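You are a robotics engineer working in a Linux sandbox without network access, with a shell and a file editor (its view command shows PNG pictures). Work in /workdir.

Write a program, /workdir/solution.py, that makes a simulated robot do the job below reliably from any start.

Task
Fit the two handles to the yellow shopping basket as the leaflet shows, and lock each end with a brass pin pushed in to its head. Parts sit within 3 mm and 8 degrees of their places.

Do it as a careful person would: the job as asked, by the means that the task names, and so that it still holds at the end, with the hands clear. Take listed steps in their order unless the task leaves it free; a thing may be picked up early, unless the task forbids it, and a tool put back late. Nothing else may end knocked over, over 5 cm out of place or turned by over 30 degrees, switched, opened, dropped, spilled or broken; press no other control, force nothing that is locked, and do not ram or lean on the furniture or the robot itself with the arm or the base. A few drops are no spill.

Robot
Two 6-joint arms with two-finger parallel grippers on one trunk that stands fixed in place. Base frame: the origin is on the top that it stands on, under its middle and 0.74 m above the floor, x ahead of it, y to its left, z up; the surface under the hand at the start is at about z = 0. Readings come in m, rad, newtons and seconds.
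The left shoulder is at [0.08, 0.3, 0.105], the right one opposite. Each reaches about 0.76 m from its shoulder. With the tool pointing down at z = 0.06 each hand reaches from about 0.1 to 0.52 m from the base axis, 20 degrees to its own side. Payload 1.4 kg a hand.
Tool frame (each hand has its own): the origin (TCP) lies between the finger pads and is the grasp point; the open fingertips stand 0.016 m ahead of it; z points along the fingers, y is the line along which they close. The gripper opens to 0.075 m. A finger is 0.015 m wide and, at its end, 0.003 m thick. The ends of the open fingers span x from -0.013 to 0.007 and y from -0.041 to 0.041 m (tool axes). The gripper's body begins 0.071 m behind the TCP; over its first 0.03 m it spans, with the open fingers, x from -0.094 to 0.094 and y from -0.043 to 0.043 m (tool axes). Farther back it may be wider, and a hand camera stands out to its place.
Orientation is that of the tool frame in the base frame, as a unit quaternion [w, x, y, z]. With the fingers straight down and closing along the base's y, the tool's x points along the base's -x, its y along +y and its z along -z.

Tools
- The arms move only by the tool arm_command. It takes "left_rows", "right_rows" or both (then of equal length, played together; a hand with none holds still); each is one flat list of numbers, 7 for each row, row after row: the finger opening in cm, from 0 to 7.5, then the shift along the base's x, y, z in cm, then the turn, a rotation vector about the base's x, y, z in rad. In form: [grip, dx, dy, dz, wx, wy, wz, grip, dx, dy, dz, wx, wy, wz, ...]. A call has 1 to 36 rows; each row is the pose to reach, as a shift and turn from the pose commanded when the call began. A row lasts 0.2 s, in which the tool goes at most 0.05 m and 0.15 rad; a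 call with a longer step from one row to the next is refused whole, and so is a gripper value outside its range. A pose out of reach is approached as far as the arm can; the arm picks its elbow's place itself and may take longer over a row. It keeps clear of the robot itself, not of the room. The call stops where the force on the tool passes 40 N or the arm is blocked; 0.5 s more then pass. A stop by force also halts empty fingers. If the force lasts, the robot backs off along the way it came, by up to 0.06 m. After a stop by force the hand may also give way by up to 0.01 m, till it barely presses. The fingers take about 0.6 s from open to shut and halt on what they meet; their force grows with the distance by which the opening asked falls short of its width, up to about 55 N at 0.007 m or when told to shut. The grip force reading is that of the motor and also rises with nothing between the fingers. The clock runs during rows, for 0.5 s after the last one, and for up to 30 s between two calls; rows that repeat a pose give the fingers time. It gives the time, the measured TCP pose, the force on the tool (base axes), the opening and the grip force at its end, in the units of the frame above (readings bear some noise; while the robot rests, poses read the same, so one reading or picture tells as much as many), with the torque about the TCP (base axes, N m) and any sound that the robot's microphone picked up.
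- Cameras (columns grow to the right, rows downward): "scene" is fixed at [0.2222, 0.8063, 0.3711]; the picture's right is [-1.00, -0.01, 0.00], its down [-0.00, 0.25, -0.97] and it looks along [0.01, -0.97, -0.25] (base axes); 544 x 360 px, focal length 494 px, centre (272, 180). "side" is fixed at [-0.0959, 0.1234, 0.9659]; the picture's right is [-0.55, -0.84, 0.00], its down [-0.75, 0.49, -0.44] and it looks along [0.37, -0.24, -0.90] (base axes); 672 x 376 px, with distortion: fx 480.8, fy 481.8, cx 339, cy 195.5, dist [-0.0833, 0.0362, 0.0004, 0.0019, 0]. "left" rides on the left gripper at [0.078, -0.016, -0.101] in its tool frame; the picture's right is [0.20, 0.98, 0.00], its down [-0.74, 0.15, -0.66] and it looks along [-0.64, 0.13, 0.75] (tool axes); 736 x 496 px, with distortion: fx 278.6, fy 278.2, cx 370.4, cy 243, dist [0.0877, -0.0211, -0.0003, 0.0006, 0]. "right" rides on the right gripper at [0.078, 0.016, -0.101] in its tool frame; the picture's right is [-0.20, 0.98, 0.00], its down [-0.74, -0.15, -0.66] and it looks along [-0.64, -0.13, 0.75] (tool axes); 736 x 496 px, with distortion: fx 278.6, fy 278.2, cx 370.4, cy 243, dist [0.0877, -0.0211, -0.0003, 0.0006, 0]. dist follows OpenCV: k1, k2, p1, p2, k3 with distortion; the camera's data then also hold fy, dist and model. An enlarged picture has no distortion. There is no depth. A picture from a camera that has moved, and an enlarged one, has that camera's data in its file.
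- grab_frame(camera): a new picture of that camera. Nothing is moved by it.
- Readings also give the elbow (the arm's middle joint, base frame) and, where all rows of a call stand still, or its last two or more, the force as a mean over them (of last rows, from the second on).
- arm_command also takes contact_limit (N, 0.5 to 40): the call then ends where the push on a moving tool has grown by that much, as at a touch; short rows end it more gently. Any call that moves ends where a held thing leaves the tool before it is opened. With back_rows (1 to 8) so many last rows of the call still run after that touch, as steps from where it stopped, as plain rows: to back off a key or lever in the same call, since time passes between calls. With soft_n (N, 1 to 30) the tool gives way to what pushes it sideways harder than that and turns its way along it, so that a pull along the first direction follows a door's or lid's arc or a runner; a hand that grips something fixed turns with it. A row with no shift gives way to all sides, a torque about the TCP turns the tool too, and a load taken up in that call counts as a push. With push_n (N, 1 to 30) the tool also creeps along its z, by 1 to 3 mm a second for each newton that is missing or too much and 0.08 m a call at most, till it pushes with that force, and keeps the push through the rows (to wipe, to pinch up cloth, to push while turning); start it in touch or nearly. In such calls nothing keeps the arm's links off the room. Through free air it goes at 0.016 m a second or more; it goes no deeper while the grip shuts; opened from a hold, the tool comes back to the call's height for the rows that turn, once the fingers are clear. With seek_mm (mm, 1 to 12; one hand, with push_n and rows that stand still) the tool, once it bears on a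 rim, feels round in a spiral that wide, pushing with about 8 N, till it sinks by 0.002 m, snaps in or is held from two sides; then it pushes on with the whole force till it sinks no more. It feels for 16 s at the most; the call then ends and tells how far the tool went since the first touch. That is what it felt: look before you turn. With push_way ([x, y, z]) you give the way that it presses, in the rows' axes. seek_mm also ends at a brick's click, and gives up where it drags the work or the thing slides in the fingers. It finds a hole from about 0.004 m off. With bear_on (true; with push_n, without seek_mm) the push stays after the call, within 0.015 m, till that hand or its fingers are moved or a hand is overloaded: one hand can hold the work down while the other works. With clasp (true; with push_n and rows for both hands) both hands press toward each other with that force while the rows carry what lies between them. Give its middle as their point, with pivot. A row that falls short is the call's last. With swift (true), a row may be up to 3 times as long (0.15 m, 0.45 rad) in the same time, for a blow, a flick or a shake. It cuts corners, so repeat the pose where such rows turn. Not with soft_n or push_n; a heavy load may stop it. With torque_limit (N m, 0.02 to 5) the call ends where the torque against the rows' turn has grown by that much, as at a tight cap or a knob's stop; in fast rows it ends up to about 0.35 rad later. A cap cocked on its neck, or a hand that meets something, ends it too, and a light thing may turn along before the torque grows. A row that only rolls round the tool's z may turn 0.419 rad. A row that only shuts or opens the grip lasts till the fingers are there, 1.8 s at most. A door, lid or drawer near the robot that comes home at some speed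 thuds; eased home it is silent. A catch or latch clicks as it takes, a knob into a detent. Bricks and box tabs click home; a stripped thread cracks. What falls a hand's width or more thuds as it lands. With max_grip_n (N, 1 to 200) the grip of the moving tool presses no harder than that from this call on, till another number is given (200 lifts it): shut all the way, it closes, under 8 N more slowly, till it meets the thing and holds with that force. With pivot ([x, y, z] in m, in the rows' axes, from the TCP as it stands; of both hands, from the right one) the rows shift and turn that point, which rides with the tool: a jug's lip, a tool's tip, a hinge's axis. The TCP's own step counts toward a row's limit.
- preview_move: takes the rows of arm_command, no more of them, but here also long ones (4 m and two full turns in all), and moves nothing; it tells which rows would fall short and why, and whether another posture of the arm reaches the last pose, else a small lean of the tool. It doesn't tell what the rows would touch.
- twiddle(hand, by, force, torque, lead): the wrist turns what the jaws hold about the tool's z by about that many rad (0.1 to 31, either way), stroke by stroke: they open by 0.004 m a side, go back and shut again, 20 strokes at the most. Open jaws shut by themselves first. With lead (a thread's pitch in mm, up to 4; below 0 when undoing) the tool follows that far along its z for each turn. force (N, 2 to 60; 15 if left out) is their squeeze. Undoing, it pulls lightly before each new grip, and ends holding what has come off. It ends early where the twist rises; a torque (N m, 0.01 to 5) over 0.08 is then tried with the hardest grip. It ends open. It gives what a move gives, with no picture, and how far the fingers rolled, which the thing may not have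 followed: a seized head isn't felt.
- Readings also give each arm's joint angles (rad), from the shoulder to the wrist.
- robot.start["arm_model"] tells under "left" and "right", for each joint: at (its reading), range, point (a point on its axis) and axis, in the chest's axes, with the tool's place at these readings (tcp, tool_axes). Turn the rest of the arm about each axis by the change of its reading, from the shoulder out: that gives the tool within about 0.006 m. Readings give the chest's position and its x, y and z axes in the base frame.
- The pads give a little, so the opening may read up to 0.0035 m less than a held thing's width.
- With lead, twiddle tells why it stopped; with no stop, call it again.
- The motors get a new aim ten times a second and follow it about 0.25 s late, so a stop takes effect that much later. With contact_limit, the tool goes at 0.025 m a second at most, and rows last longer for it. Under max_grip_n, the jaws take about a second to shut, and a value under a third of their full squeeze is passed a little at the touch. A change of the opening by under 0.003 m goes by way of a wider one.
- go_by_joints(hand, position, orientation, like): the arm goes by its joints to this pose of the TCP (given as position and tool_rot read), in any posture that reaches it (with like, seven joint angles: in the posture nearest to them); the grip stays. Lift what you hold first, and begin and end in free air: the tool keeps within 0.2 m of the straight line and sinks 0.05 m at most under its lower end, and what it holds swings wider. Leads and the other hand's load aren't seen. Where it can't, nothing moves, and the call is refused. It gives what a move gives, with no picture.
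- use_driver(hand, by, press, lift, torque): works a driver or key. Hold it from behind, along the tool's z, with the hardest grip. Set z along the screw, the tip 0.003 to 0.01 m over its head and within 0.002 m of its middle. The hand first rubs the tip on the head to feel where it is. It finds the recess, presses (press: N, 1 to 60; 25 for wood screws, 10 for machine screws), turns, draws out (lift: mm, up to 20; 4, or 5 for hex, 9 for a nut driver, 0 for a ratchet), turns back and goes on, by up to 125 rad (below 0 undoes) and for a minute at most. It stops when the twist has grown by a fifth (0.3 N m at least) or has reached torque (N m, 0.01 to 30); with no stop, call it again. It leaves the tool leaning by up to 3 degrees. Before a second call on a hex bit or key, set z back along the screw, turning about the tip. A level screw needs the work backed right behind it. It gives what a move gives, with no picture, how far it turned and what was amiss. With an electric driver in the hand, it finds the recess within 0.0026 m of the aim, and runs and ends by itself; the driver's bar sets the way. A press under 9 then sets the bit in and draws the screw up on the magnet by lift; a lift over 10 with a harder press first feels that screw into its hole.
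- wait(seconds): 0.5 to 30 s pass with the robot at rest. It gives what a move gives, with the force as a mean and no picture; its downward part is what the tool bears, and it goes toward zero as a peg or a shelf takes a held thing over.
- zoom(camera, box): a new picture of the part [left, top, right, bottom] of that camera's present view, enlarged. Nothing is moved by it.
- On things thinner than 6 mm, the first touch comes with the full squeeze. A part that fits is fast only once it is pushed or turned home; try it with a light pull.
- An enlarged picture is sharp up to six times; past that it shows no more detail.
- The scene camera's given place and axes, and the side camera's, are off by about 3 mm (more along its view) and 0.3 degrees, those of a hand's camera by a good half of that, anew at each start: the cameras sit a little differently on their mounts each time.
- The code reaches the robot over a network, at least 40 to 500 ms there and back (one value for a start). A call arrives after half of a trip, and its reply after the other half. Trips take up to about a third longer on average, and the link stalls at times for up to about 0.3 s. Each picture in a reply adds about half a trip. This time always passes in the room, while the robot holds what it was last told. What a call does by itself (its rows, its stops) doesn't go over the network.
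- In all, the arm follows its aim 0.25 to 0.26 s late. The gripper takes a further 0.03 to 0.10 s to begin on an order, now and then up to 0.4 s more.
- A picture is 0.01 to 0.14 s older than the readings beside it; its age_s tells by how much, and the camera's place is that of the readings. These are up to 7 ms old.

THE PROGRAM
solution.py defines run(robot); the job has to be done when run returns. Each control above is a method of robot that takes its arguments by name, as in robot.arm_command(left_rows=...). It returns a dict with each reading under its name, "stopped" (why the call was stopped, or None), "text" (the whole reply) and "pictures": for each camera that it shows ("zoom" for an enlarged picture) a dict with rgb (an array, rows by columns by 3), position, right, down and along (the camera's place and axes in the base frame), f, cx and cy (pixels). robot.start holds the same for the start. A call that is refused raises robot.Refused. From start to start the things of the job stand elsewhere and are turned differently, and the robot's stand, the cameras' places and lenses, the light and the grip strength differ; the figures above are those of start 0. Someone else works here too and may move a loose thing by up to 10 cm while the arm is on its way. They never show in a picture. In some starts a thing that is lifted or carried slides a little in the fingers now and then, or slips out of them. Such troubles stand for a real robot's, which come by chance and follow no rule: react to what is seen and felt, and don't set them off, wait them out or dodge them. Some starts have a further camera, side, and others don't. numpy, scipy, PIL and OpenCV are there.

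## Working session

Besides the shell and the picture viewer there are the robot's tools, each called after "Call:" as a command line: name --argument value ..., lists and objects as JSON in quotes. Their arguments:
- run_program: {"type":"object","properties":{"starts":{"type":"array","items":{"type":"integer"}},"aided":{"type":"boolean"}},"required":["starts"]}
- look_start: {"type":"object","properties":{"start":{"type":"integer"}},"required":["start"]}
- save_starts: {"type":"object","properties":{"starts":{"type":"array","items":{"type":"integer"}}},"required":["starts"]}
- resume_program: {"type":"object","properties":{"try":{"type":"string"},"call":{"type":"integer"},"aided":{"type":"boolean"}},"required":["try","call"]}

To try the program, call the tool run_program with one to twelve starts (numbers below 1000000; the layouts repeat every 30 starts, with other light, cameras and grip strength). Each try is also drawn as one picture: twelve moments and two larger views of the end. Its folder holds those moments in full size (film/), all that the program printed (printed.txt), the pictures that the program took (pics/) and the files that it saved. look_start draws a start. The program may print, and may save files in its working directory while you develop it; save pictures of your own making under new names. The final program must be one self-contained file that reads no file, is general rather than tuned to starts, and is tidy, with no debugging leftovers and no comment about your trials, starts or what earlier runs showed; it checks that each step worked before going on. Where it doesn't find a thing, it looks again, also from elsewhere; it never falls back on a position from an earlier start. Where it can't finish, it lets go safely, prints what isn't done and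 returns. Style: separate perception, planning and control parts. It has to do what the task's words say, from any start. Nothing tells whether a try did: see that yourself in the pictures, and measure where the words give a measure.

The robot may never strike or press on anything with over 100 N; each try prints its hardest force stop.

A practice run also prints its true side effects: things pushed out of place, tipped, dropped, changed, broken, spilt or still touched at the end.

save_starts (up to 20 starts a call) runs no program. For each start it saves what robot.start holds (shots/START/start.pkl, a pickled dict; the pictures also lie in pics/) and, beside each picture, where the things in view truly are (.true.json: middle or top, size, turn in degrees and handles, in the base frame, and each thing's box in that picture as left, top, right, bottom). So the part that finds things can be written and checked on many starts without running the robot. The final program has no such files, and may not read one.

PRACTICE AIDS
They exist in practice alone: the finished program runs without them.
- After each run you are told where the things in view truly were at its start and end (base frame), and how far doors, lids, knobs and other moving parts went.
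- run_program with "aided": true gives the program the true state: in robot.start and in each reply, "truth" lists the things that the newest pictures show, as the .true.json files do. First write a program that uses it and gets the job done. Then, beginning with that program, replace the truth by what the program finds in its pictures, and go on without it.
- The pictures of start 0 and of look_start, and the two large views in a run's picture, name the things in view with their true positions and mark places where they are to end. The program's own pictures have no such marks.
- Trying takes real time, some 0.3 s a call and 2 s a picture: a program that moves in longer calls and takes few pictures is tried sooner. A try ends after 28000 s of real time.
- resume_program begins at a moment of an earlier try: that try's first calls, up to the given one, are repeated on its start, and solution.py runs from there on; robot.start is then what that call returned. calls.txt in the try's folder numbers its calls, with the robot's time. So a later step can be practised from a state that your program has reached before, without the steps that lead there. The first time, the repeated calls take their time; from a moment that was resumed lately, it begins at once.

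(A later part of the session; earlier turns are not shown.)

```bash
cd /workdir && cat src/58_scene.py src/60_grips.py src/62_plans.py
```

```text
# =============================================================================
# Planning: the scene
# =============================================================================

def seat(basket, side):
    """Where a handle stands in the sockets on one side of the basket."""
    return basket @ pose((0, side * SLOT_Y, SEATED_Z))


def hole(basket, side, end):
    """The frame of a pin that is home in a socket."""
    return basket @ upright(end * SOCKET_X, side * (SOCKET_FACE + HEAD_HALF), -side * np.pi / 2, HOLE_Z)


LEG_ENDS = np.array([-SOCKET_X * EX, SOCKET_X * EX])
SOCKETS = list(itertools.product((-1, 1), (-1, 1)))
# Before the first look: the most room that the things on the table may take.
UNSEEN = [box_between(np.eye(4), (0.07, -0.5, 0), (0.6, 0.5, 0.125)), wall_box(-0.47),
          box_between(pose((0.39, 0, 0), turn(LEAFLET_LEAN * EY)), (0, -0.8, 0), (0.2, 0.8, LEAFLET_SLOPE))]


def besides(things, one):
    return [thing for thing in things if thing is not one]


@dataclass
class Scene:
    """Where things are. Handles and pins are the loose ones; fitted and pinned name the sides and sockets that hold one."""
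    basket: np.ndarray = None
    handles: list = field(default_factory=list)
    pins: list = field(default_factory=list)
    holders: list = field(default_factory=list)
    others: list = field(default_factory=lambda: copy.deepcopy(UNSEEN))
    fitted: list = field(default_factory=list)
    pinned: list = field(default_factory=list)
    pictures: list = field(default_factory=list)

    def drift(self, motion):
        """Follows a change in what is known of the arms, which shifts all that they have seen."""
        for frame in (*self.handles, *self.pins, *self.holders, *(box.frame for box in self.others),
                      *(picture.camera for picture in self.pictures)):
            frame[:] = motion @ frame

    def without(self, thing):
        return replace(self, basket=None if thing is self.basket else self.basket,
                       handles=besides(self.handles, thing), pins=besides(self.pins, thing))

    def on_basket(self):
        boxes = [box for side in self.fitted for box in handle_boxes(seat(self.basket, side))]
        return boxes + [box for socket in self.pinned for box in pin_boxes(hole(self.basket, *socket))]

    def on_basket_except(self, points):
        """What is on the basket, but for the one handle or pin that those points belong to."""
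        groups = [handle_boxes(seat(self.basket, side)) for side in self.fitted]
        groups += [pin_boxes(hole(self.basket, *socket)) for socket in self.pinned]
        return [box for group in groups for box in group if np.min([part.distance(points) for part in group], 0).mean() > 4 * MM]

    def basket_parts(self):
        return [] if self.basket is None else basket_boxes(self.basket) + self.on_basket()

    def obstacles(self):
        boxes = [*self.others, *map(holder_box, self.holders), *self.basket_parts()]
        boxes += [box for handle in self.handles for box in handle_boxes(handle)]
        return boxes + [box for pin in self.pins for box in pin_boxes(pin)]

    def distance(self, points):
        """How far the points are from the nearest thing."""
        return np.min([box.distance(points) for box in [*self.obstacles(), *ROBOT_BOXES, basket_hull(self.basket)]], 0)


def take_stock(scene):
    """Fills in the holders, the handles and everything else from the scene's pictures."""
    scene.holders = find_holders(scene.pictures)
    handles = [find_handle(scene.pictures, holder) for holder in scene.holders]
    scene.handles = [handle for handle in handles if handle is not None]
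    standing = [*map(holder_box, scene.holders), *(box for handle in scene.handles for box in handle_boxes(handle))]
    ground = Ground(scene.pictures, standing)
    leaflet, wall = ground.leaflet(), wall_box(ground.right_end())
    known = [basket_hull(scene.basket), *standing, *ROBOT_BOXES, wall, *(box for pin in scene.pins for box in pin_boxes(pin)),
             box_between(leaflet, (0, -LEAFLET_HALF - 0.02, 0), (0.3, LEAFLET_HALF + 0.02, 0.02))]
    scene.others = [wall, *leaflet_boxes(leaflet), *ground.clutter(known)]
    scene.pictures = []


# =============================================================================
# Planning: grips
# =============================================================================

def raised(frames, *heights):
    """Each frame at each of the heights above itself: (N, heights, 4, 4)."""
    return np.array([pose(height * EZ) for height in heights]) @ frames[:, None]


def drawn_back(frames, *distances, axis=EZ):
    """Each frame drawn back along its own axis by each of the distances: (N, distances, 4, 4)."""
    return frames[:, None] @ np.array([pose(-distance * axis) for distance in distances])


@dataclass(eq=False)
class Grip:
    """The tool in a thing's frame, with open and with shut fingers. A less sure grip has a penalty, counted as lost room."""
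    open: np.ndarray
    shut: np.ndarray
    opening: float
    width: float
    penalty: float = 0.0


def fingertips_at(point, rotation):
    """The tool with that turn whose fingertips' lower corner is at the point's height, and their middle over it."""
    corners = FINGER_PIECES[0][:2] @ rotation.T
    return pose(point - np.r_[corners[:, :2].mean(0), corners[:, 2].min()], rotation)


def side_grip(tilt, lean=0, reverse=False, skew=0, shank=False):
    """Across a lying pin's head or shank; angles in degrees. Tilt lowers the camera, which is behind the pin unless reversed.

    A skewed pin turns square to the fingers as they shut.
    """
    tilt, lean, skew = np.radians([tilt, lean, skew])
    at = pose((17 * MM if shank else -3.5 * MM) * EX)
    opening = 0.022 + 0.012 * abs(skew)
    tips = ((opening / 2 + 3 * MM) * abs(np.sin(lean)) - HEAD_RADIUS) * EZ
    tool = pose(rotation=turn(lean * EX)) @ fingertips_at(tips, turn(np.pi * reverse * EZ) @ turn(-tilt * EY) @ FINGERS_DOWN)
    penalty = 0.07 * lean ** 2 + 0.025 * skew ** 2 + 0.003 * abs(tilt) + 5 * MM * shank
    return Grip(at @ upright(0, 0, skew) @ tool, at @ tool, opening, 2 * (SHANK_RADIUS if shank else HEAD_RADIUS), penalty)


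def end_grip(tilt, side):
    """From a lying pin's tip to the back of its head."""
    point = np.array([(PIN_TIP - HEAD_HALF) / 2, 0, -HEAD_RADIUS])
    tool = fingertips_at(point, turn(side * np.pi / 2 * EZ) @ turn(-np.radians(tilt) * EY) @ FINGERS_DOWN)
    return Grip(tool, tool, 0.042, PIN_TIP + HEAD_HALF, 7 * MM)


def pusher(tilt, reverse):
    """Shut fingertips against the back of a pin's head."""
    tool = pose((-HEAD_HALF, 0, -2.5 * MM), turn(np.pi * reverse * EZ) @ turn(-np.radians(tilt) * EY) @ FINGERS_DOWN)
    tool = tool @ pose(-FINGER_PIECES[0][0 if reverse else 1])
    return Grip(tool, tool, 0, 0)


def arch_grip(angle, tilt, reverse):
    """On a handle's arch at an angle from its top, with the tool tilted from there; in degrees."""
    frame = pose(ARCH_Z * EZ, turn(np.radians(angle) * EY)) @ pose((SOCKET_X - MM) * EZ, turn(np.radians(tilt) * EY))
    tool = frame @ pose(rotation=turn(np.pi * reverse * EZ) @ FINGERS_DOWN) @ pose((3 * MM, 0, -4 * MM))
    return Grip(tool, tool, 0.032, HANDLE_THICKNESS, (abs(angle) + abs(tilt)) * 0.04 * MM)


def leg_grip(leg, tilt, face, reverse):
    """Across the width of one of a handle's legs, with the tool tilted by so many degrees toward one of its faces."""
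    frame = pose((leg * SOCKET_X, 0, ARCH_Z - 6 * MM), turn(face * np.radians(tilt) * EX))
    tool = frame @ pose(rotation=turn((0.5 + reverse) * np.pi * EZ) @ FINGERS_DOWN) @ pose(-10 * MM * EZ)
    return Grip(tool, tool, 0.028, LEG_WIDTH, 0.02)


def rim_grip(wall, along, tilt, reverse):
    """On one of the basket's four walls, at a distance from its middle, with the tool tilted along it."""
    frame = upright(0, 0, wall * np.pi / 2) @ pose((along, BASKET_HALF[1 - wall % 2], BASKET_HEIGHT - 0.012), turn(np.radians(tilt) * EY))
    tool = frame @ pose(rotation=turn(np.pi * reverse * EZ) @ FINGERS_DOWN) @ pose(6 * MM * EX)
    return Grip(tool, tool, 0.03, 3.5 * MM, 0.1 * abs(along) + abs(tilt) * 0.04 * MM)


BOTH = (False, True)
# Families of grips from which a pin can go into its hole; the first of each is the plain one.
LOCKING_GRIPS = [[side_grip(tilt, lean, reverse, skew) for lean in (0, -10, 10) for skew in (0, -20, 20)]
                 for tilt, reverse in ((0, True), (-12, True), (13, True), (33, False), (28, False))]
PLAIN_GRIPS = [side_grip(tilt, 0, reverse) for tilt in (0, -20, 20, 40) for reverse in BOTH]
PIN_GRIPS = [side_grip(tilt, lean, reverse, skew, shank) for tilt, lean, reverse, skew, shank
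             in itertools.product(range(-30, 46, 15), range(-20, 21, 10), BOTH, range(-30, 31, 15), BOTH)
             if not shank or (tilt >= 30 if reverse else tilt <= 0)]
PIN_GRIPS += [end_grip(tilt, side) for tilt in range(-30, 46, 15) for side in (-1, 1)]
PUSHERS = [pusher(*choice) for choice in ((-10, True), (-25, True), (0, True), (45, False), (38, False), (30, False))]
HANDLE_GRIPS = [arch_grip(0.8 * angle, 0.2 * angle, reverse) for angle in range(-55, 56, 5) for reverse in BOTH]
HANDLE_GRIPS += [leg_grip(*choice) for choice in itertools.product((-1, 1), (45, 55), (-1, 1), BOTH)]
BASKET_GRIPS = [rim_grip(*choice) for choice in itertools.product(range(4), (0, -0.02, 0.02), (0, -20, 20), BOTH)]

# Balls that fill each thing when it is carried.
PIN_BALLS = np.r_[beads(-3 * MM * EX, 3 * MM * EX, 2, HEAD_RADIUS), beads(0.012 * EX, 0.021 * EX, 2, SHANK_RADIUS)]
HANDLE_BALLS = np.array([(*carry(box.frame, share * box.half[0] * EX), 6 * MM)
                         for box in handle_boxes(np.eye(4)) for share in (-0.8, -0.4, 0, 0.4, 0.8)])


def basket_balls(scene):
    boxes = basket_boxes(np.eye(4)) + replace(scene, basket=np.eye(4)).on_basket()
    points = hull_points([box.corners() for box in boxes], 0.016)
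    return np.c_[points, np.full(len(points), 2 * MM)]


# =============================================================================
# Planning: which hand takes what, how, and where to
# =============================================================================

ENOUGH = 7 * MM
ABOVE_PIN, LOOK_HEIGHT = 0.06, 0.028
HANDLE_BACK, HANDLE_LIFT = 0.035, 0.03
HANDLE_HOVER = SOCKET_TOP - SEATED_Z + 5 * MM
RIM_BACK = 0.04
# How far a pin is out of its home: well before the hole, and with its tip at the mouth.
PIN_STANDOFF, PIN_HOVER = 0.04, PIN_TIP - HEAD_HALF + 3 * MM
SAFE_IN_HOLE, HOME_WITHIN, SEATED_WITHIN = 10 * MM, 1.5 * MM, 2 * MM
LEANS = np.radians([0, 10, -10, 20, -20, 24, -24, 28, -28, 32, -32, 36, -36])
CAMERA_PLACE = np.array([0.078, 0, -0.101])


@dataclass
class Plan:
    """A hand takes a thing with a grip and brings it to the goal."""
    score: float
    side: float = 0.0
    thing: np.ndarray = None
    grip: Grip = None
    goal: np.ndarray = None
    room: float = -1.0

    def __bool__(self):
        return bool(self.score > 0)


NO_PLAN = Plan(-1.0)


def best_of(plans):
    return max(plans, key=lambda plan: plan.score, default=NO_PLAN)


class Planner:
    """Chooses hands, grips and places for a scene, for arms with these joint offsets. The idle arm rests.

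    Daring lets it stray from the best choice by that much room, so that a failed one is not simply repeated.
    """

    def __init__(self, scene, offsets, rng, daring=0.0):
        self.scene, self.offsets, self.rng, self.daring = scene, offsets, rng, daring

    def given(self, **changes):
        return Planner(replace(self.scene, **changes), self.offsets, self.rng, self.daring)

    def without(self, thing):
        return Planner(self.scene.without(thing), self.offsets, self.rng, self.daring)

    def scored(self, room, penalty=0.0):
        """Above zero where the room is enough."""
        return np.where(room >= ENOUGH, room - penalty + 0.03 + self.daring * self.rng.random(np.shape(room)), -1.0)

    def space(self, side, gap, load=np.zeros((0, 4))):
        return Space(side, self.scene.obstacles() + arm_boxes(-side, rest_joints(-side), OPEN), gap, load, self.offsets[side])

    # ---- pins on the table

    def pick_rooms(self, side, pin, grips):
        """The room for each grip; none where the hand's camera would not see the pin on the way down."""
        ways = raised(pin @ np.array([grip.open for grip in grips]), 0, LOOK_HEIGHT, ABOVE_PIN)
        eyes = ways[:, 1:, :3, :3] @ (CAMERA_PLACE - 0.016 * side * EY) + ways[:, 1:, :3, 3]
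        hiding = [basket_hull(self.scene.basket), *map(holder_box, self.scene.holders)]
        hidden = np.any([box.hides(eyes[:, :, None], carry(pin, PIN_BALLS[:, :3])) for box in hiding], (0, 3)).all(1)
        rooms = np.where(hidden, -1, PLENTY)
        for opening in {grip.opening for grip in grips}:
            rows = [index for index, grip in enumerate(grips) if grip.opening == opening]
            rooms[rows] = self.without(pin).space(side, opening).least_room(ways[rows], rooms[rows])
        return rooms

    def can_pick(self, pin):
        return any((self.pick_rooms(side, pin, grips) >= ENOUGH).any() for grips in (PLAIN_GRIPS, PIN_GRIPS) for side in (1, -1))

    def spots(self, side, grips, count=700):
        """Places where a pin may be laid for that hand to take with one of the grips, and the room there."""
        places = self.rng.uniform((0.06, -0.45, HEAD_RADIUS), (0.46, 0.3, HEAD_RADIUS), (8 * count, 3))
        places = places[(self.scene.distance(places) > 0.04) & in_work_area(places)][:count]
        spots = np.array([upright(x, y, self.rng.uniform(-np.pi, np.pi), z) for x, y, z in places])
        space = self.space(side, 0.034)
        rooms = np.max([space.least_room(raised(spots @ grip.shut, 0, ABOVE_PIN)) for grip in grips], 0)
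        return spots[rooms > ENOUGH + 3 * MM], rooms[rooms > ENOUGH + 3 * MM] - 3 * MM

    def lay(self, side, pin, grip, spots, rooms):
        """The best of the spots for a pin that is held with that grip."""
        room = self.space(side, grip.opening).least_room(raised(spots @ grip.shut, 0, ABOVE_PIN), rooms)
        scores = self.scored(room, grip.penalty + 0.01 * length(spots[:, :3, 3] - pin[:3, 3]))
        return Plan(scores.max(), side, pin, grip, spots[scores.argmax()]) if len(spots) else NO_PLAN

    def shift_pin(self, pin, spots, rooms):
        """The best way to bring a pin to one of the spots."""
        plans = []
        for side in SIDES.values():
            picks = self.pick_rooms(side, pin, PIN_GRIPS)
            scores = self.scored(picks, np.array([grip.penalty for grip in PIN_GRIPS]))
            for index in np.argsort(-scores)[:24]:
                if scores[index] > max(0, best_of(plans).score + MM):
                    plans.append(self.without(pin).lay(side, pin, PIN_GRIPS[index], spots, np.minimum(rooms, picks[index])))
        return best_of(plans)

    # ---- pins into their holes

    def insertion(self, side, socket, grip):
        """Brings a pin that is held, or pushed, with that grip into the socket; the goal is leaned about its axis."""
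        homes = hole(self.scene.basket, *socket) @ np.array([pose(rotation=turn(lean * EX)) for lean in LEANS])
        ways = drawn_back(homes, 2 * MM, PIN_HOVER, PIN_STANDOFF, axis=EX) @ grip.shut
        space = self.without(self.scene.basket).space(side, grip.width + MM)
        space.obstacles += [replace(box, slack=6 * MM) for box in self.scene.basket_parts()]
        rooms = space.least_room(ways)
        scores = self.scored(rooms, 6 * MM * np.abs(LEANS))
        return Plan(scores.max(), side, None, grip, homes[scores.argmax()], rooms[scores.argmax()])

    def ways_in(self, socket):
        """Each hand and family of grips that can serve the socket, as (plan, grips), best first."""
        ways = [(self.insertion(side, socket, grips[0]), grips) for side in SIDES.values() for grips in LOCKING_GRIPS]
        return sorted((way for way in ways if way[0]), key=lambda way: -way[0].score)

    def push(self, socket, near=0):
        """Presses a pin home with shut fingers, by choice with the hand on the near side."""
        plans = [self.insertion(side, socket, grip) for side in SIDES.values() for grip in PUSHERS]
        return best_of([replace(plan, score=plan.score + 6 * MM * (plan.side == near)) for plan in plans if plan])

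    def lock(self, socket):
        """Takes a pin as it lies and puts it into the socket."""
        plans = []
        for (way, grips), pin in itertools.product(self.ways_in(socket), self.scene.pins):
            picks = self.pick_rooms(way.side, pin, grips)
            scores = self.scored(np.minimum(picks, way.room), np.array([grip.penalty for grip in grips]) - 0.2 * (picks + way.room))
            plans.append(Plan(scores.max(), way.side, pin, grips[scores.argmax()], way.goal, min(picks[scores.argmax()], way.room)))
        return best_of(plans)

    def stage(self, socket):
        """Lays a pin so that it can be taken to the socket, or else where the socket's hand can take it at all."""
        ways = self.ways_in(socket)[:3]
        choices = [(way.side, grips[:1], count) for count in (700, 2500) for way, grips in ways]
        for side, grips, count in choices + [(way.side, PLAIN_GRIPS[:2], 400) for way, _ in ways[:1]]:
            for pin in sorted(self.scene.pins, key=lambda pin: -side * pin[1, 3]):
                plan = self.shift_pin(pin, *self.without(pin).spots(side, grips, count))
                if plan:
                    return plan
        return NO_PLAN

    # ---- handles

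    def fit_handle(self, handle, face):
        """Takes the handle to that side of the basket."""
        plans = []
        tools = np.array([grip.shut for grip in HANDLE_GRIPS])
        penalties = np.array([grip.penalty for grip in HANDLE_GRIPS])
        for side in SIDES.values():
            space = self.without(handle).space(side, HANDLE_GRIPS[0].opening)
            picks = space.least_room(np.concatenate([drawn_back(handle @ tools, 0, HANDLE_BACK), raised(handle @ tools, HANDLE_LIFT)], 1))
            for yaw in (0, np.pi):
                goal = seat(self.scene.basket, face) @ upright(0, 0, yaw)
                ways = np.concatenate([raised(goal @ tools, HANDLE_HOVER + 0.008, 0), drawn_back(goal @ tools, HANDLE_BACK)], 1)
                crossing = 0.05 * max(0, side * (self.scene.basket[1, 3] - goal[1, 3])) + 0.02 * length(goal[:3, 3] - handle[:3, 3])
                scores = self.scored(space.least_room(ways, picks), penalties + crossing)
                plans.append(Plan(scores.max(), side, handle, HANDLE_GRIPS[scores.argmax()], goal))
        return best_of(plans)

    def next_handle(self, strict=False):
        """The handle to fit now, with an eye to the one after it. If strict, that one has to be possible too."""
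        plans = []
        for handle, face in itertools.product(self.scene.handles, sorted({-1, 1} - set(self.scene.fitted))):
            plan = self.fit_handle(handle, face)
            if plan and len(self.scene.handles) > 1 and not self.scene.fitted:
                after = self.without(handle).given(fitted=[face]).next_handle()
                plan = replace(plan, score=plan.score + after.score if after or strict else 0.1 * plan.score)
            plans.append(plan)
        return best_of(plans)

    # ---- the basket

    def carry_basket(self, goal):
        """Takes the basket by its rim and slides it to the goal."""
        basket, plans = self.scene.basket, []
        tools, way = np.array([grip.shut for grip in BASKET_GRIPS]), between(basket, goal, 8)
        for side in SIDES.values():
            rooms = self.without(basket).space(side, 0.004).least_room(way[None, ::2] @ tools[:, None])
            for place in (basket, goal):
                rooms = self.given(basket=place).space(side, 0.03).least_room(drawn_back(place @ tools, 0, RIM_BACK), rooms)
            scores = self.scored(rooms, np.array([grip.penalty for grip in BASKET_GRIPS]))
            plans.append(Plan(scores.max(), side, basket, BASKET_GRIPS[scores.argmax()], goal))
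        return best_of(plans)

    def basket_places(self):
        """Places to which the basket can slide, nearest first."""
        basket, balls = self.scene.basket, basket_balls(self.scene)
        steps = np.arange(-0.105, 0.11, 0.015)
        moves = np.array(list(itertools.product(steps, steps, np.radians([0, -6, 6, -12, 12, -20, 20, -28, 28, -45, 45, -65, 65]))))
        moves = moves[np.argsort(length(moves * (1, 1, 0.1)))][1:]
        space = self.without(basket).space(1, 0)
        least = min(ENOUGH, space.load_room(placed(basket[None], balls)) - MM)
        for x, y, yaw in moves:
            goal = shifted(basket @ upright(0, 0, yaw), (x, y, 0))
            if all(space.load_room(placed(way, balls)) > least for way in (goal[None], between(basket, goal, 8))):
                yield goal

    def move_basket(self, needs, limit=150):
        """The least move of the basket after which each need, a test of a planner, is met."""
        needs = list(needs)
        for place in itertools.islice(self.basket_places(), limit):
            there = self.given(basket=place)
            unmet = next((need for need in needs if not need(there)), None)
            if unmet is not None:
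                needs.sort(key=lambda need: need is not unmet)
            elif plan := self.carry_basket(place):
                return plan
        return NO_PLAN

    def with_handles(self):
        return self.given(handles=[], fitted=[-1, 1])

    def make_room(self, socket=None):
        """Moves the basket so that all the rest can be done, or at least the socket or else the next handle."""
        def served(socket):
            return lambda planner: any(way.room > ENOUGH + 4 * MM for way, _ in planner.with_handles().ways_in(socket))

        def free(pin):
            return lambda planner: planner.with_handles().can_pick(pin)

        pins = [free(pin) for pin in self.scene.pins if free(pin)(self.given(basket=pose(EX)))]
        sockets = [served(other) for other in SOCKETS if other not in self.scene.pinned]
        if socket is None:
            choices = [[lambda planner: planner.next_handle(True), *sockets, *pins], [lambda planner: planner.next_handle()]]
        else:
            choices = [sockets + pins, [served(socket), lambda planner: any(need(planner) for need in pins)], pins]
        return next(filter(None, (self.move_basket(needs) for needs in choices if not all(need(self) for need in needs))), NO_PLAN)


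def face_of(basket, frame):
    return int(np.sign(carry(inverse(basket), frame[:3, 3])[1]))


def socket_of(basket, frame):
    return face_of(basket, frame), int(np.sign(carry(inverse(basket), frame[:3, 3])[0]))
```

```bash
cd /workdir && cat src/50_kinematics.py src/52_paths.py src/55_calibration.py src/56_views.py
```

```text
# =============================================================================
# Planning: the arms' geometry
# =============================================================================

SIDES = {"left": 1.0, "right": -1.0}
OPEN = 0.075
# Joints: azimuth, shoulder, elbow, wrist pitch, wrist lean, roll.
JOINT_LOW = np.array([-2.0, -1.536, 0.56, -1.536, -1.536, -2.059])
JOINT_HIGH = np.array([2.0, 2.059, 3.054, 1.536, 1.536, 2.059])
UPPER_ARM, FOREARM, WRIST_DROP = 0.264, np.array([0.245, 0, 0.06]), 0.074
WRIST_TO_TCP = np.array([0.044, 0, 0.1662])
FINGERS_DOWN = np.diag([-1.0, 1.0, -1.0])
JOINT_OFFSETS = np.array([(0, 0, 0), (0.02, 0, 0.105), (0, 0, UPPER_ARM), FOREARM, (0, 0, -WRIST_DROP), (0, 0, 0)])
JOINT_AXES = (2, 1, 1, 1, 0, 2)
JOINT_ZEROS = np.array([0, 0, np.pi / 2, np.pi / 2, 0, 0])


def arm_base(side):
    return np.array([0.06, 0.3 * side, 0.0])


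def rest_joints(side):
    return np.array([0.15 * side, -0.5, 1.55, 1.3, 0, 0])


def link_frames(side, joints):
    """Frames of the six links and of the tool, for joint angles of any array shape."""
    angles = np.asarray(joints) - JOINT_ZEROS
    frame = np.broadcast_to(pose(arm_base(side)), (*angles.shape[:-1], 4, 4))
    frames = []
    for index, axis in enumerate(JOINT_AXES):
        step = np.tile(pose(JOINT_OFFSETS[index]), (*angles.shape[:-1], 1, 1))
        a, b = (axis + 1) % 3, (axis + 2) % 3
        step[..., a, a] = step[..., b, b] = np.cos(angles[..., index])
        step[..., b, a] = np.sin(angles[..., index])
        step[..., a, b] = -step[..., b, a]
        frame = frame @ step
        frames.append(frame)
    return [*frames, frame @ pose(FINGERS_DOWN @ WRIST_TO_TCP, FINGERS_DOWN)]


def tool_frame(side, joints):
    return link_frames(side, joints)[-1]


def joints_for(side, tools):
    """Joint angles, elbow up, for tool poses of any array shape; not a number where out of reach."""
    wrist = tools[..., :3, 3] - tools[..., :3, :3] @ WRIST_TO_TCP - arm_base(side)
    azimuth = np.arctan2(wrist[..., 1], wrist[..., 0])
    rows = tools[..., :3, :3] @ FINGERS_DOWN
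    cos, sin = np.cos(azimuth)[..., None], np.sin(azimuth)[..., None]
    ahead, aside = cos * rows[..., 0, :] + sin * rows[..., 1, :], cos * rows[..., 1, :] - sin * rows[..., 0, :]
    lean = -np.arcsin(np.clip(aside[..., 2], -1, 1))
    pitch, roll = np.arctan2(ahead[..., 2], rows[..., 2, 2]), np.arctan2(aside[..., 0], aside[..., 1])
    out = length(wrist[..., :2]) - JOINT_OFFSETS[1, 0] + WRIST_DROP * np.sin(pitch)
    up = wrist[..., 2] - JOINT_OFFSETS[1, 2] + WRIST_DROP * np.cos(pitch)
    span = np.hypot(out, up)
    spread = (UPPER_ARM ** 2 + span ** 2 - FOREARM @ FOREARM) / (2 * UPPER_ARM * span)
    shoulder = np.arctan2(out, up) - np.arccos(np.where(np.abs(spread) < 0.99, spread, np.nan))
    rise = np.arctan2(up - UPPER_ARM * np.cos(shoulder), out - UPPER_ARM * np.sin(shoulder))
    elbow = np.arctan2(FOREARM[2], FOREARM[0]) - rise - shoulder + np.pi / 2
    return np.stack([azimuth, shoulder, elbow, pitch + np.pi - shoulder - elbow, lean, roll], -1)


def joint_room(joints):
    """The smallest distance of any joint from its end; below zero where out of reach."""
    return np.nan_to_num(np.minimum(joints - JOINT_LOW, JOINT_HIGH - joints).min(-1), nan=-1.0)


def hull_points(pieces, spacing):
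    """Points along all lines between the corners of each convex piece, thinned to about the spacing."""
    blend = np.linspace(0, 1, 21)[:, None, None, None]
    cloud = np.concatenate([(blend * piece[:, None] + (1 - blend) * piece).reshape(-1, 3) for piece in pieces])
    kept, gaps = [], np.full(len(cloud), np.inf)
    for point in np.concatenate(pieces):
        if len(kept) == 0 or length(np.array(kept) - point).min() > 2 * MM:
            kept.append(point)
            gaps = np.minimum(gaps, length(cloud - point))
    while gaps.max() > spacing:
        kept.append(cloud[gaps.argmax()])
        gaps = np.minimum(gaps, length(cloud - kept[-1]))
    return np.array(kept)


def beads(start, end, count, radius):
    return np.c_[np.linspace(start, end, count), np.full(count, radius)]


FINGER_POINTS = np.r_[hull_points(FINGER_PIECES[:1], 6 * MM), hull_points([*FINGER_PIECES[1:], CARRIAGE], 14 * MM)]
PALM_POINTS = hull_points([PALM], 18 * MM)
# Balls (x, y, z, radius) that fill each link, by the link's index.
LINK_BALLS = {1: beads((0, 0, 0.03), (0, 0, UPPER_ARM), 6, 0.042),
              2: beads((0.04, 0, 0.06), FOREARM, 6, 0.037),
              3: np.r_[beads((0.035, 0, -0.025), (0.055, 0, -0.074), 2, 0.035), beads((0.07, 0, -0.074), 0, 1, 0.033)]}


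def hand_balls(side, gap):
    """Balls that make up the hand, in tool axes: fingers first."""
    finger = FINGER_POINTS + gap / 2 * EY
    camera = (0.086, -0.0176 * side, -0.11)
    return np.r_[np.c_[np.r_[finger, finger * (1, -1, 1), PALM_POINTS], np.zeros(2 * len(finger) + len(PALM_POINTS))],
                 beads((-0.044, 0, -0.11), (-0.044, 0, -0.185), 4, 0.032), beads((-0.08, 0, -0.105), 0, 1, 0.022),
                 beads((-0.005, 0, -0.11), camera, 9, 0.007), beads(camera, 0, 1, 0.019)]


def placed(frames, balls):
    """Balls given in the frames (N, 4, 4), in base axes: (N, M, 4)."""
    centres = balls[:, :3] @ frames[:, :3, :3].transpose(0, 2, 1) + frames[:, None, :3, 3]
    return np.concatenate([centres, np.broadcast_to(balls[:, 3:], (*centres.shape[:2], 1))], -1)


# =============================================================================
# Planning: room to move
# =============================================================================

PLENTY, GUIDED = 22 * MM, 7 * MM
JOINT_LEVERS = np.array([0.35, 0.35, 0.3, 0.22, 0.16, 0.11])


@dataclass
class Box:
    """An obstacle. Slack is credited to the distance from one that the hand's camera has in sight."""
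    frame: np.ndarray
    half: np.ndarray
    slack: float = 0.0

    def bounds(self):
        return self.frame[:3, 3], np.abs(self.frame[:3, :3]) @ self.half

    def distance(self, points):
        beyond = np.abs((points - self.frame[:3, 3]) @ self.frame[:3, :3]) - self.half
        return length(np.maximum(beyond, 0)) + np.minimum(beyond.max(-1), 0) + self.slack

    def corners(self):
        return carry(self.frame, CUBE * self.half)

    def hides(self, eye, points):
        """Which of the points lie behind the box for an eye at that place."""
        start = (eye - self.frame[:3, 3]) @ self.frame[:3, :3]
        sight = (points - self.frame[:3, 3]) @ self.frame[:3, :3] - start + 1e-9
        first, second = (-self.half - start) / sight, (self.half - start) / sight
        enter, leave = np.minimum(first, second).max(-1), np.maximum(first, second).min(-1)
        return (enter < leave) & (leave > 0) & (enter < 1)


def box_between(frame, low, high):
    low, high = np.array(low, float), np.array(high, float)
    return Box(frame @ pose((low + high) / 2), np.abs(high - low) / 2)


def box_along(start, end, half_width):
    start, end = np.array(start, float), np.array(end, float)
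    along = unit(end - start)
    across = unit(np.cross(along, EX if abs(along[0]) < 0.9 else EY))
    return Box(pose((start + end) / 2, np.c_[along, across, np.cross(along, across)]),
               np.array([length(end - start) / 2, half_width, half_width]))


def basket_boxes(frame):
    x, y = BASKET_HALF + 2.5 * MM
    walls = [((-x, side * y, 0), (x, side * (y - 5 * MM), BASKET_HEIGHT)) for side in (-1, 1)]
    walls += [((side * x, -y, 0), (side * (x - 5 * MM), y, BASKET_HEIGHT)) for side in (-1, 1)]
    return [box_between(frame, *ends) for ends in [*walls, *socket_boxes()]]


def basket_hull(frame):
    return box_between(frame, (*-BASKET_HALF - 2 * MM, 0), (*BASKET_HALF + 2 * MM, BASKET_HEIGHT))


def basket_mouth(frame):
    """The space from which a thing would fall into the basket."""
    return box_between(frame, (*-BASKET_HALF + 0.015, 0), (*BASKET_HALF - 0.015, 1))


def holder_box(frame):
    return box_between(frame, HOLDER_SIZE * (-0.5, -0.5, 0), HOLDER_SIZE * (0.5, 0.5, 1))


def wall_box(y):
    return box_between(np.eye(4), (-0.3, y - 0.3, 0), (0.9, y, 0.8))


def leaflet_boxes(frame):
    """The leaning board and the stand behind it; the frame is at the middle of its foot, x pointing behind it."""
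    board = frame @ pose(rotation=turn(LEAFLET_LEAN * EY))
    return [box_between(board, (0, -LEAFLET_HALF, 0), (0.1, LEAFLET_HALF, LEAFLET_SLOPE)),
            box_between(frame, (0.1, -LEAFLET_HALF, 0), (0.2, LEAFLET_HALF, 0.18))]


def handle_boxes(frame):
    angles = np.linspace(0, np.pi, 7)
    line = np.r_[[SOCKET_X * EX], np.c_[SOCKET_X * np.cos(angles), 0 * angles, ARCH_Z + SOCKET_X * np.sin(angles)], [-SOCKET_X * EX]]
    return [Box(frame @ pose((a + b) / 2, np.c_[unit(b - a), EY, np.cross(unit(b - a), EY)]),
                np.array([length(b - a) / 2 + MM, HANDLE_THICKNESS / 2, LEG_WIDTH / 2 + MM])) for a, b in zip(line, line[1:])]


def pin_boxes(frame):
    return [box_between(frame, (-HEAD_HALF, -HEAD_RADIUS, -HEAD_RADIUS), (PIN_TIP, HEAD_RADIUS, HEAD_RADIUS))]


def robot_boxes():
    """The post and the arms' feet."""
    feet = [box_between(pose(arm_base(side)), (-0.045, -0.047, 0), (0.057, 0.047, 0.148)) for side in (-1, 1)]
    skirts = [Box(pose(arm_base(side), turn(np.pi / 4 * EX)), np.array([0.045, 0.085, 0.085])) for side in (-1, 1)]
    post = [box_between(upright(0, 0, yaw), (-0.048, -0.028, 0), (0.048, 0.028, 0.09)) for yaw in np.radians([0, 60, 120])]
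    plates = [Box(pose(arm_base(side)), np.array([0.037, 0.101, 0.006])) for side in (-1, 1)]
    return [*feet, *skirts, *plates, *post, box_along((0, 0, 0.05), (-0.17, 0, 0.55), 0.027)]


ROBOT_BOXES = robot_boxes()


def arm_boxes(side, joints, gap):
    """A resting arm as an obstacle for the other one."""
    frames = link_frames(side, joints)
    shoulder, elbow, wrist, hand = (frames[index][:3, 3] for index in (1, 2, 3, 4))
    wide = max(0.045, gap / 2 + 0.027)
    tool = frames[-1]
    return [box_along(shoulder, elbow, 0.04), box_along(carry(frames[2], (0, 0, 0.05)), wrist, 0.038),
            box_between(frames[3], (-0.035, -0.036, -0.105), (0.1, 0.036, 0.035)),
            box_along(hand, carry(tool, (-0.044, 0, -0.08)), 0.032),
            box_between(tool, (-0.095, -wide, -0.12), (0.008, wide, -0.03)),
            box_between(tool, (-0.052, -gap / 2 - 0.017, -0.03), (0.006, gap / 2 + 0.017, 0.016)),
            box_along(carry(tool, (0, 0, -0.11)), carry(tool, (0.105, -0.02 * side, -0.11)), 0.018)]


def clearance(balls, obstacles, room):
    """Lowers each entry of room to the distance of that set of balls (N, M, 4) from the obstacles."""
    if not balls.size:
        return room
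    centres, radii = balls[..., :3], balls[..., 3]
    low, high = (centres - radii[..., None]).min(1), (centres + radii[..., None]).max(1)
    for obstacle in obstacles:
        middle, span = obstacle.bounds()
        rows = np.flatnonzero((np.maximum(low - middle, middle - high) - span).max(1) < room)
        if len(rows):
            near = (np.abs(centres[rows] - middle) - span).max(-1) - radii[rows] < room[rows, None]
            index, columns = np.nonzero(near)
            rows = rows[index]
            np.minimum.at(room, rows, obstacle.distance(centres[rows, columns]) - radii[rows, columns])
    return room


@dataclass
class Space:
    """What one arm has to keep clear of, with its opening, the balls of what it carries and where that may not go."""
    side: float
    obstacles: list
    gap: float
    load: np.ndarray = field(default_factory=lambda: np.zeros((0, 4)))
    offsets: np.ndarray = field(default_factory=lambda: np.zeros(6))
    barred: list = field(default_factory=list)

    def joints(self, tools):
        return joints_for(self.side, tools)

    def room(self, joints, enough=0.03, near_tips=0.0):
        """The distance to the nearest obstacle for each set of joint angles, up to enough.

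        Fingertips and what they hold are guided by sight, so near_tips is credited to them.
        """
        shape = np.shape(joints)[:-1]
        joints = np.reshape(joints, (-1, 6))
        result = np.full(len(joints), -1.0)
        valid = np.flatnonzero(joint_room(joints - self.offsets) > 0)
        for chunk in np.array_split(valid, len(valid) // 300 + 1) if len(valid) else ():
            result[chunk] = self._room(joints[chunk], enough, near_tips)
        return result.reshape(shape)

    def _room(self, joints, enough, near_tips):
        """The wrist also keeps ahead of the arm's upright axis, past which the arm would swing round."""
        frames = link_frames(self.side, joints)
        hand = hand_balls(self.side, self.gap)
        guided = np.r_[np.clip(1.3 - length(hand[:, [0, 2]]) / 0.06, 0, 1), np.ones(len(self.load))]
        balls = placed(frames[-1], np.r_[hand, self.load])
        room = np.minimum(enough, (balls[..., 2] - balls[..., 3] + 0.03 * guided * (near_tips > 0)).min(1))
        room = np.minimum(room, np.sum((frames[4] - frames[0])[:, :3, 3] * frames[0][:, :3, 0], -1) - 0.02)
        balls[..., 3] -= near_tips * guided
        upper, fore, wrist = (placed(frames[index], balls) for index, balls in LINK_BALLS.items())
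        links = np.concatenate([upper[:, 2:], fore, wrist], 1)
        room = clearance(balls, self.obstacles, room)
        room = clearance(links, self.obstacles, np.minimum(room, (links[..., 2] - links[..., 3]).min(1)))
        room = clearance(balls[:, len(hand):], ROBOT_BOXES + self.barred, room)
        return np.minimum(room, self._body_room(joints - self.offsets, hand, enough))

    def _body_room(self, readings, hand, enough):
        """The robot guards its own body by the joints' readings, so that no room is needed for their errors."""
        frames = link_frames(self.side, readings)
        upper, fore, wrist = (placed(frames[index], balls) for index, balls in LINK_BALLS.items())
        hand = placed(frames[-1], np.r_[hand[hand[:, 3] == 0][::2], hand[hand[:, 3] > 0] - (0, 0, 0, 3 * MM)])
        link = np.concatenate([upper, fore[:, :4]], 1)
        apart = length(hand[:, :, None, :3] - link[:, None, :, :3]) - hand[:, :, None, 3] - link[:, None, :, 3]
        room = np.minimum(enough, apart.min((1, 2)) - 2 * MM)
        return clearance(np.concatenate([hand, wrist, fore], 1), ROBOT_BOXES, room) + 3 * MM

    def load_room(self, balls):
        return clearance(balls, self.obstacles + ROBOT_BOXES, np.full(len(balls), PLENTY)).min()

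    def least_room(self, ways, room=None):
        """For each way, a row of tool poses with guided fingertips, the least room on it; no more than the room given."""
        joints = self.joints(ways)
        room = np.minimum(PLENTY if room is None else room, 0.14 * joint_room(joints - self.offsets).min(1) + 2 * MM)
        for column in joints.swapaxes(0, 1):
            open_ways = room > 0
            room[open_ways] = np.minimum(room[open_ways], self.room(column[open_ways], PLENTY, GUIDED))
        return room

    def path(self, start, goal, margin, rng):
        """Corners of a free way through joint space, or None. Near a cramped end the margin shrinks."""
        ends = np.array([start, goal])
        end_rooms = self.room(ends, margin) - 1.5 * MM

        def free(joints):
            away = np.abs((joints[:, None] - ends) * JOINT_LEVERS).sum(-1)
            return (self.room(joints, margin) >= np.minimum(margin, (end_rooms + 0.05 * away).min(1))).all()

        def passable(first, second):
            way = np.linspace(first, second, int(np.abs((second - first) * JOINT_LEVERS).sum() / 0.012) + 2)
            return free(way[2::5]) and free(way)

        if passable(start, goal):
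            return [start, goal]
        trees = [[(start, None)], [(goal, None)]]
        for attempt in range(600):
            grown, other = trees[attempt % 2], trees[1 - attempt % 2]
            near = start + np.clip(rng.uniform(-0.3, 1.3), 0, 1) * (goal - start)
            aim = near + rng.uniform(0.2, 1) * (rng.normal(size=6) * (0.3, 0.35, 0.35, 0.4, 0.4, 0.5) - (0, 0.2, 0.35, 0.1, 0, 0))
            aim = np.clip(aim, JOINT_LOW + 0.1, JOINT_HIGH - 0.1)
            if free(aim[None]) and link_to(grown, aim, passable) and link_to(other, aim, passable):
                return shortened(branch(trees[0])[::-1] + branch(trees[1])[1:], passable)
        return None


def link_to(tree, aim, passable):
    for index in np.argsort([length((node - aim) * JOINT_LEVERS) for node, _ in tree])[:2]:
        if passable(tree[index][0], aim):
            tree.append((aim, index))
            return True
    return False


def branch(tree):
    """The nodes from the newest one back to the root."""
    index, nodes = len(tree) - 1, []
    while index is not None:
        node, index = tree[index]
        nodes.append(node)
    return nodes


def shortened(corners, passable):
    for index in range(len(corners) - 2, 0, -1):
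        before, corner, after = corners[index - 1:index + 2]
        closer = (before + after) / 4 + corner / 2
        if passable(before, after):
            del corners[index]
        elif passable(before, closer) and passable(closer, after):
            corners[index] = closer
    return corners


def between(start, end, count):
    """Poses on the straight line from one pose to another, both included."""
    spin = rotvec(end @ inverse(start))
    return np.array([pose(start[:3, 3] + share * (end[:3, 3] - start[:3, 3]), turn(share * spin) @ start[:3, :3])
                     for share in np.linspace(0, 1, count + 1)])


# =============================================================================
# Perception: where the hands truly are
# =============================================================================

class Calibration:
    """A Kalman filter over both arms' errors and the basket's place, fed by sights of the basket.

    Per arm: joint offsets, passing joint errors (play and sag), the foot's tilt and the camera's seat.
    """

    OFFSET, PASSING, FOOT, SEAT, SIZE = slice(0, 6), slice(6, 12), slice(12, 15), slice(15, 21), 21
    PASSING_SPREAD = np.radians([0.18, 0.15, 0.15, 0.25, 0.2, 0.2])
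    SPREAD = np.r_[np.radians([1.2, 0.8, 0.8, 1.2, 2.0, 2.0]), PASSING_SPREAD, np.radians([0.3, 0.3, 0.01]),
                   np.full(3, 1.3 * MM), np.radians([0.15, 0.15, 0.15])]
    BASKET = slice(2 * SIZE, 2 * SIZE + 3)

    def __init__(self):
        self.state = np.zeros(2 * self.SIZE + 3)
        self.covariance = np.diag(np.r_[self.SPREAD, self.SPREAD, np.ones(3)] ** 2)

    def _of(self, side):
        return slice(0, self.SIZE) if side > 0 else slice(self.SIZE, 2 * self.SIZE)

    def _foot(self, side, errors):
        return pose(arm_base(side), turn(errors[self.FOOT])) @ pose(-arm_base(side))

    def true_tool(self, side, joints, state=None):
        errors = (self.state if state is None else state)[self._of(side)]
        return self._foot(side, errors) @ tool_frame(side, joints + errors[self.OFFSET] + errors[self.PASSING])

    def read_tools(self, side, tools):
        """The poses to command so that the tool truly comes to these."""
        errors = self.state[self._of(side)]
        joints = joints_for(side, inverse(self._foot(side, errors)) @ tools)
        return tool_frame(side, joints - errors[self.OFFSET] - errors[self.PASSING])

    def offsets(self, side):
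        return self.state[self._of(side)][self.OFFSET].copy()

    def seat(self, side, state=None):
        return nudge((self.state if state is None else state)[self._of(side)][self.SEAT])

    @property
    def basket(self):
        return upright(*self.state[self.BASKET])

    def moved(self, side, travel):
        """Passing errors fade as the joints travel."""
        keep = np.exp(-np.minimum(np.abs(travel) / 0.01, 0.3) - np.abs(travel).sum() / 1.5)
        index = np.arange(len(self.state))[self._of(side)][self.PASSING]
        self.state[index] *= keep
        self.covariance[index] *= keep[:, None]
        self.covariance[:, index] *= keep
        self.covariance[index, index] += (1 - keep ** 2) * self.PASSING_SPREAD ** 2

    def sight(self, side, joints, mount, seen, information, moved):
        """Learns from the standing basket's pose in the camera's axes. Tells whether it agreed with what was known.

        If the basket may have been moved, its old place is forgotten.
        """
        def miss(state):
            camera = self.true_tool(side, joints, state) @ mount @ self.seat(side, state)
            return six(inverse(camera @ seen) @ upright(*state[self.BASKET]))

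        prior, covariance = self.state.copy(), self.covariance.copy()
        if moved:
            basket = self.true_tool(side, joints) @ mount @ self.seat(side) @ seen
            prior[self.BASKET] = (*basket[:2, 3], yaw_of(basket))
            covariance[self.BASKET] = covariance[:, self.BASKET] = 0
            covariance[self.BASKET, self.BASKET] = np.diag([0.05, 0.05, 0.3]) ** 2
        noise = 3 * np.linalg.inv(information) + np.diag(np.r_[np.full(3, 0.15 * MM), np.full(3, 0.001)] ** 2)
        used = np.r_[np.arange(len(prior))[self._of(side)], np.arange(len(prior))[self.BASKET]]
        state, slopes = prior, np.zeros((6, len(prior)))
        for _ in range(2):
            here = miss(state)
            for index in used:
                slopes[:, index] = (miss(state + 1e-5 * (np.arange(len(state)) == index)) - here) / 1e-5
            surprise = slopes @ (state - prior) - here
            weight = np.linalg.inv(slopes @ covariance @ slopes.T + noise)
            gain = covariance @ slopes.T @ weight
            state = prior + gain @ surprise
        self.surprise = surprise @ weight @ surprise
        if self.surprise > (80 if moved else 40):
            return False
        covariance -= gain @ slopes @ covariance
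        self.state, self.covariance = state, (covariance + covariance.T) / 2
        return True


# =============================================================================
# Planning: where to look from
# =============================================================================

def survey_postures(side, mount, rng):
    """Postures from which the hand's camera looks down at the table."""
    joints = rng.uniform((-1.7, -1.0, 0.9, 0.0, -0.9, -1.9), (0.7, 0.5, 2.4, 1.42, 0.9, 1.9), (30000, 6)) * (side, 1, 1, 1, 1, 1)
    tools = tool_frame(side, joints)
    cameras = tools @ mount
    ahead = cameras[:, :3, :3] @ unit(np.array([0, -0.35, 1]))
    aim = cameras[:, :3, 3] + ahead * (cameras[:, 2, 3:] - 0.05) / np.maximum(-ahead[:, 2:], 1e-3)
    joints = joints[in_work_area(aim) & (tools[:, 2, 3] > 0.15) & (cameras[:, 2, 3] > 0.17)][:2500]
    return joints[Space(side, [], OPEN).room(joints) > 0.025]


def aimed_postures(side, mount, eyes, target, rng):
    """Postures with the camera at one of the eyes and the target somewhere in its picture, above the fingers."""
    along = unit(target - eyes)
    right = unit(np.cross(along, rng.normal(size=eyes.shape)))
    aside = Rotation.from_rotvec(rng.uniform((-0.5, -0.5, 0), (-0.1, 0.5, 0), eyes.shape)).as_matrix()
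    cameras = np.tile(np.eye(4), (len(eyes), 1, 1))
    cameras[:, :3, :3], cameras[:, :3, 3] = np.stack([right, np.cross(along, right), along], -1) @ aside, eyes
    joints = joints_for(side, cameras @ inverse(mount))
    return joints[joint_room(joints) > 0.12]


class Viewpoints:
    """Postures of one arm, from which to choose a place for its camera."""

    def __init__(self, side, mount, lens, joints):
        self.joints, self.cameras, self.lens = joints, tool_frame(side, joints) @ mount, lens
        self.eyes = self.cameras[:, :3, 3]

    def sees(self, points, hiding):
        """For each posture and point: whether it shows in the picture, clear of the fingers and the boxes."""
        parts = []
        for cameras in np.array_split(self.cameras, len(self.cameras) * len(points) // 200000 + 1):
            eyes = cameras[:, None, :3, 3]
            seen = self.lens.shows(self.lens.project((points - eyes) @ cameras[:, :3, :3]))
            rows, columns = np.nonzero(seen)
            for box in hiding:
                seen[rows, columns] &= ~box.hides(eyes[rows, 0], points[columns])
            parts.append(seen)
        return np.concatenate(parts)

    def sees_basket(self, basket, hiding):
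        """For each posture, the share of the basket that shows."""
        return self.sees(carry(basket_hull(basket).frame, 0.7 * CUBE * basket_hull(basket).half), hiding).mean(1)

    def apart_from(self, boxes, points):
        """For each posture, the share of the points that have none of the boxes before or behind them."""
        eyes = self.eyes[:, None]
        far = eyes + unit(points - eyes)
        return 1 - np.any([box.hides(eyes, far) for box in boxes] + [np.zeros(far.shape[:2])], 0).mean(1)

    def travel(self, joints):
        return length((self.joints - joints) * JOINT_LEVERS)

    def ranked(self, scores, space, start, margin=0.022):
        """Indices of the free postures that score above zero, best first; near ones are preferred."""
        order = np.argsort(-scores / (1 + 0.5 * self.travel(start)))[:400]
        order = order[scores[order] > 0]
        return order[space.room(self.joints[order], margin) >= margin]


def around(rng, frame, low, high, count=6000):
    return carry(frame, rng.uniform(low, high, (count, 3)))


def handle_eyes(handle, rng):
    """Places that face a handle's flat side from somewhat above."""
    yaw, rise, distance = rng.uniform((-0.85, 0.1, 0.16), (0.85, 0.95, 0.34), (8000, 3)).T
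    yaw += np.pi * rng.integers(2, size=len(yaw))
    offsets = distance[:, None] * np.c_[np.sin(yaw) * np.cos(rise), np.cos(yaw) * np.cos(rise), np.sin(rise)]
    return carry(handle, offsets + ARCH_Z * EZ)


def bare_behind(eyes, points, scene, boxes):
    """For each eye (N, 1, 3), the share of its points behind which only the table top shows."""
    sight = unit(points - eyes)
    ground = eyes + sight * eyes[..., 2:] / np.maximum(-sight[..., 2:], 0.05)
    on_table = (ground[..., 0] > 0) & (ground[..., 0] < 0.6) & (ground[..., 1] < 0.5)
    hidden = [box.hides(eyes, ground) for box in [*scene.obstacles(), basket_hull(scene.basket), *ROBOT_BOXES, *boxes]]
    return (on_table & ~np.any(hidden, 0)).mean(1)
```

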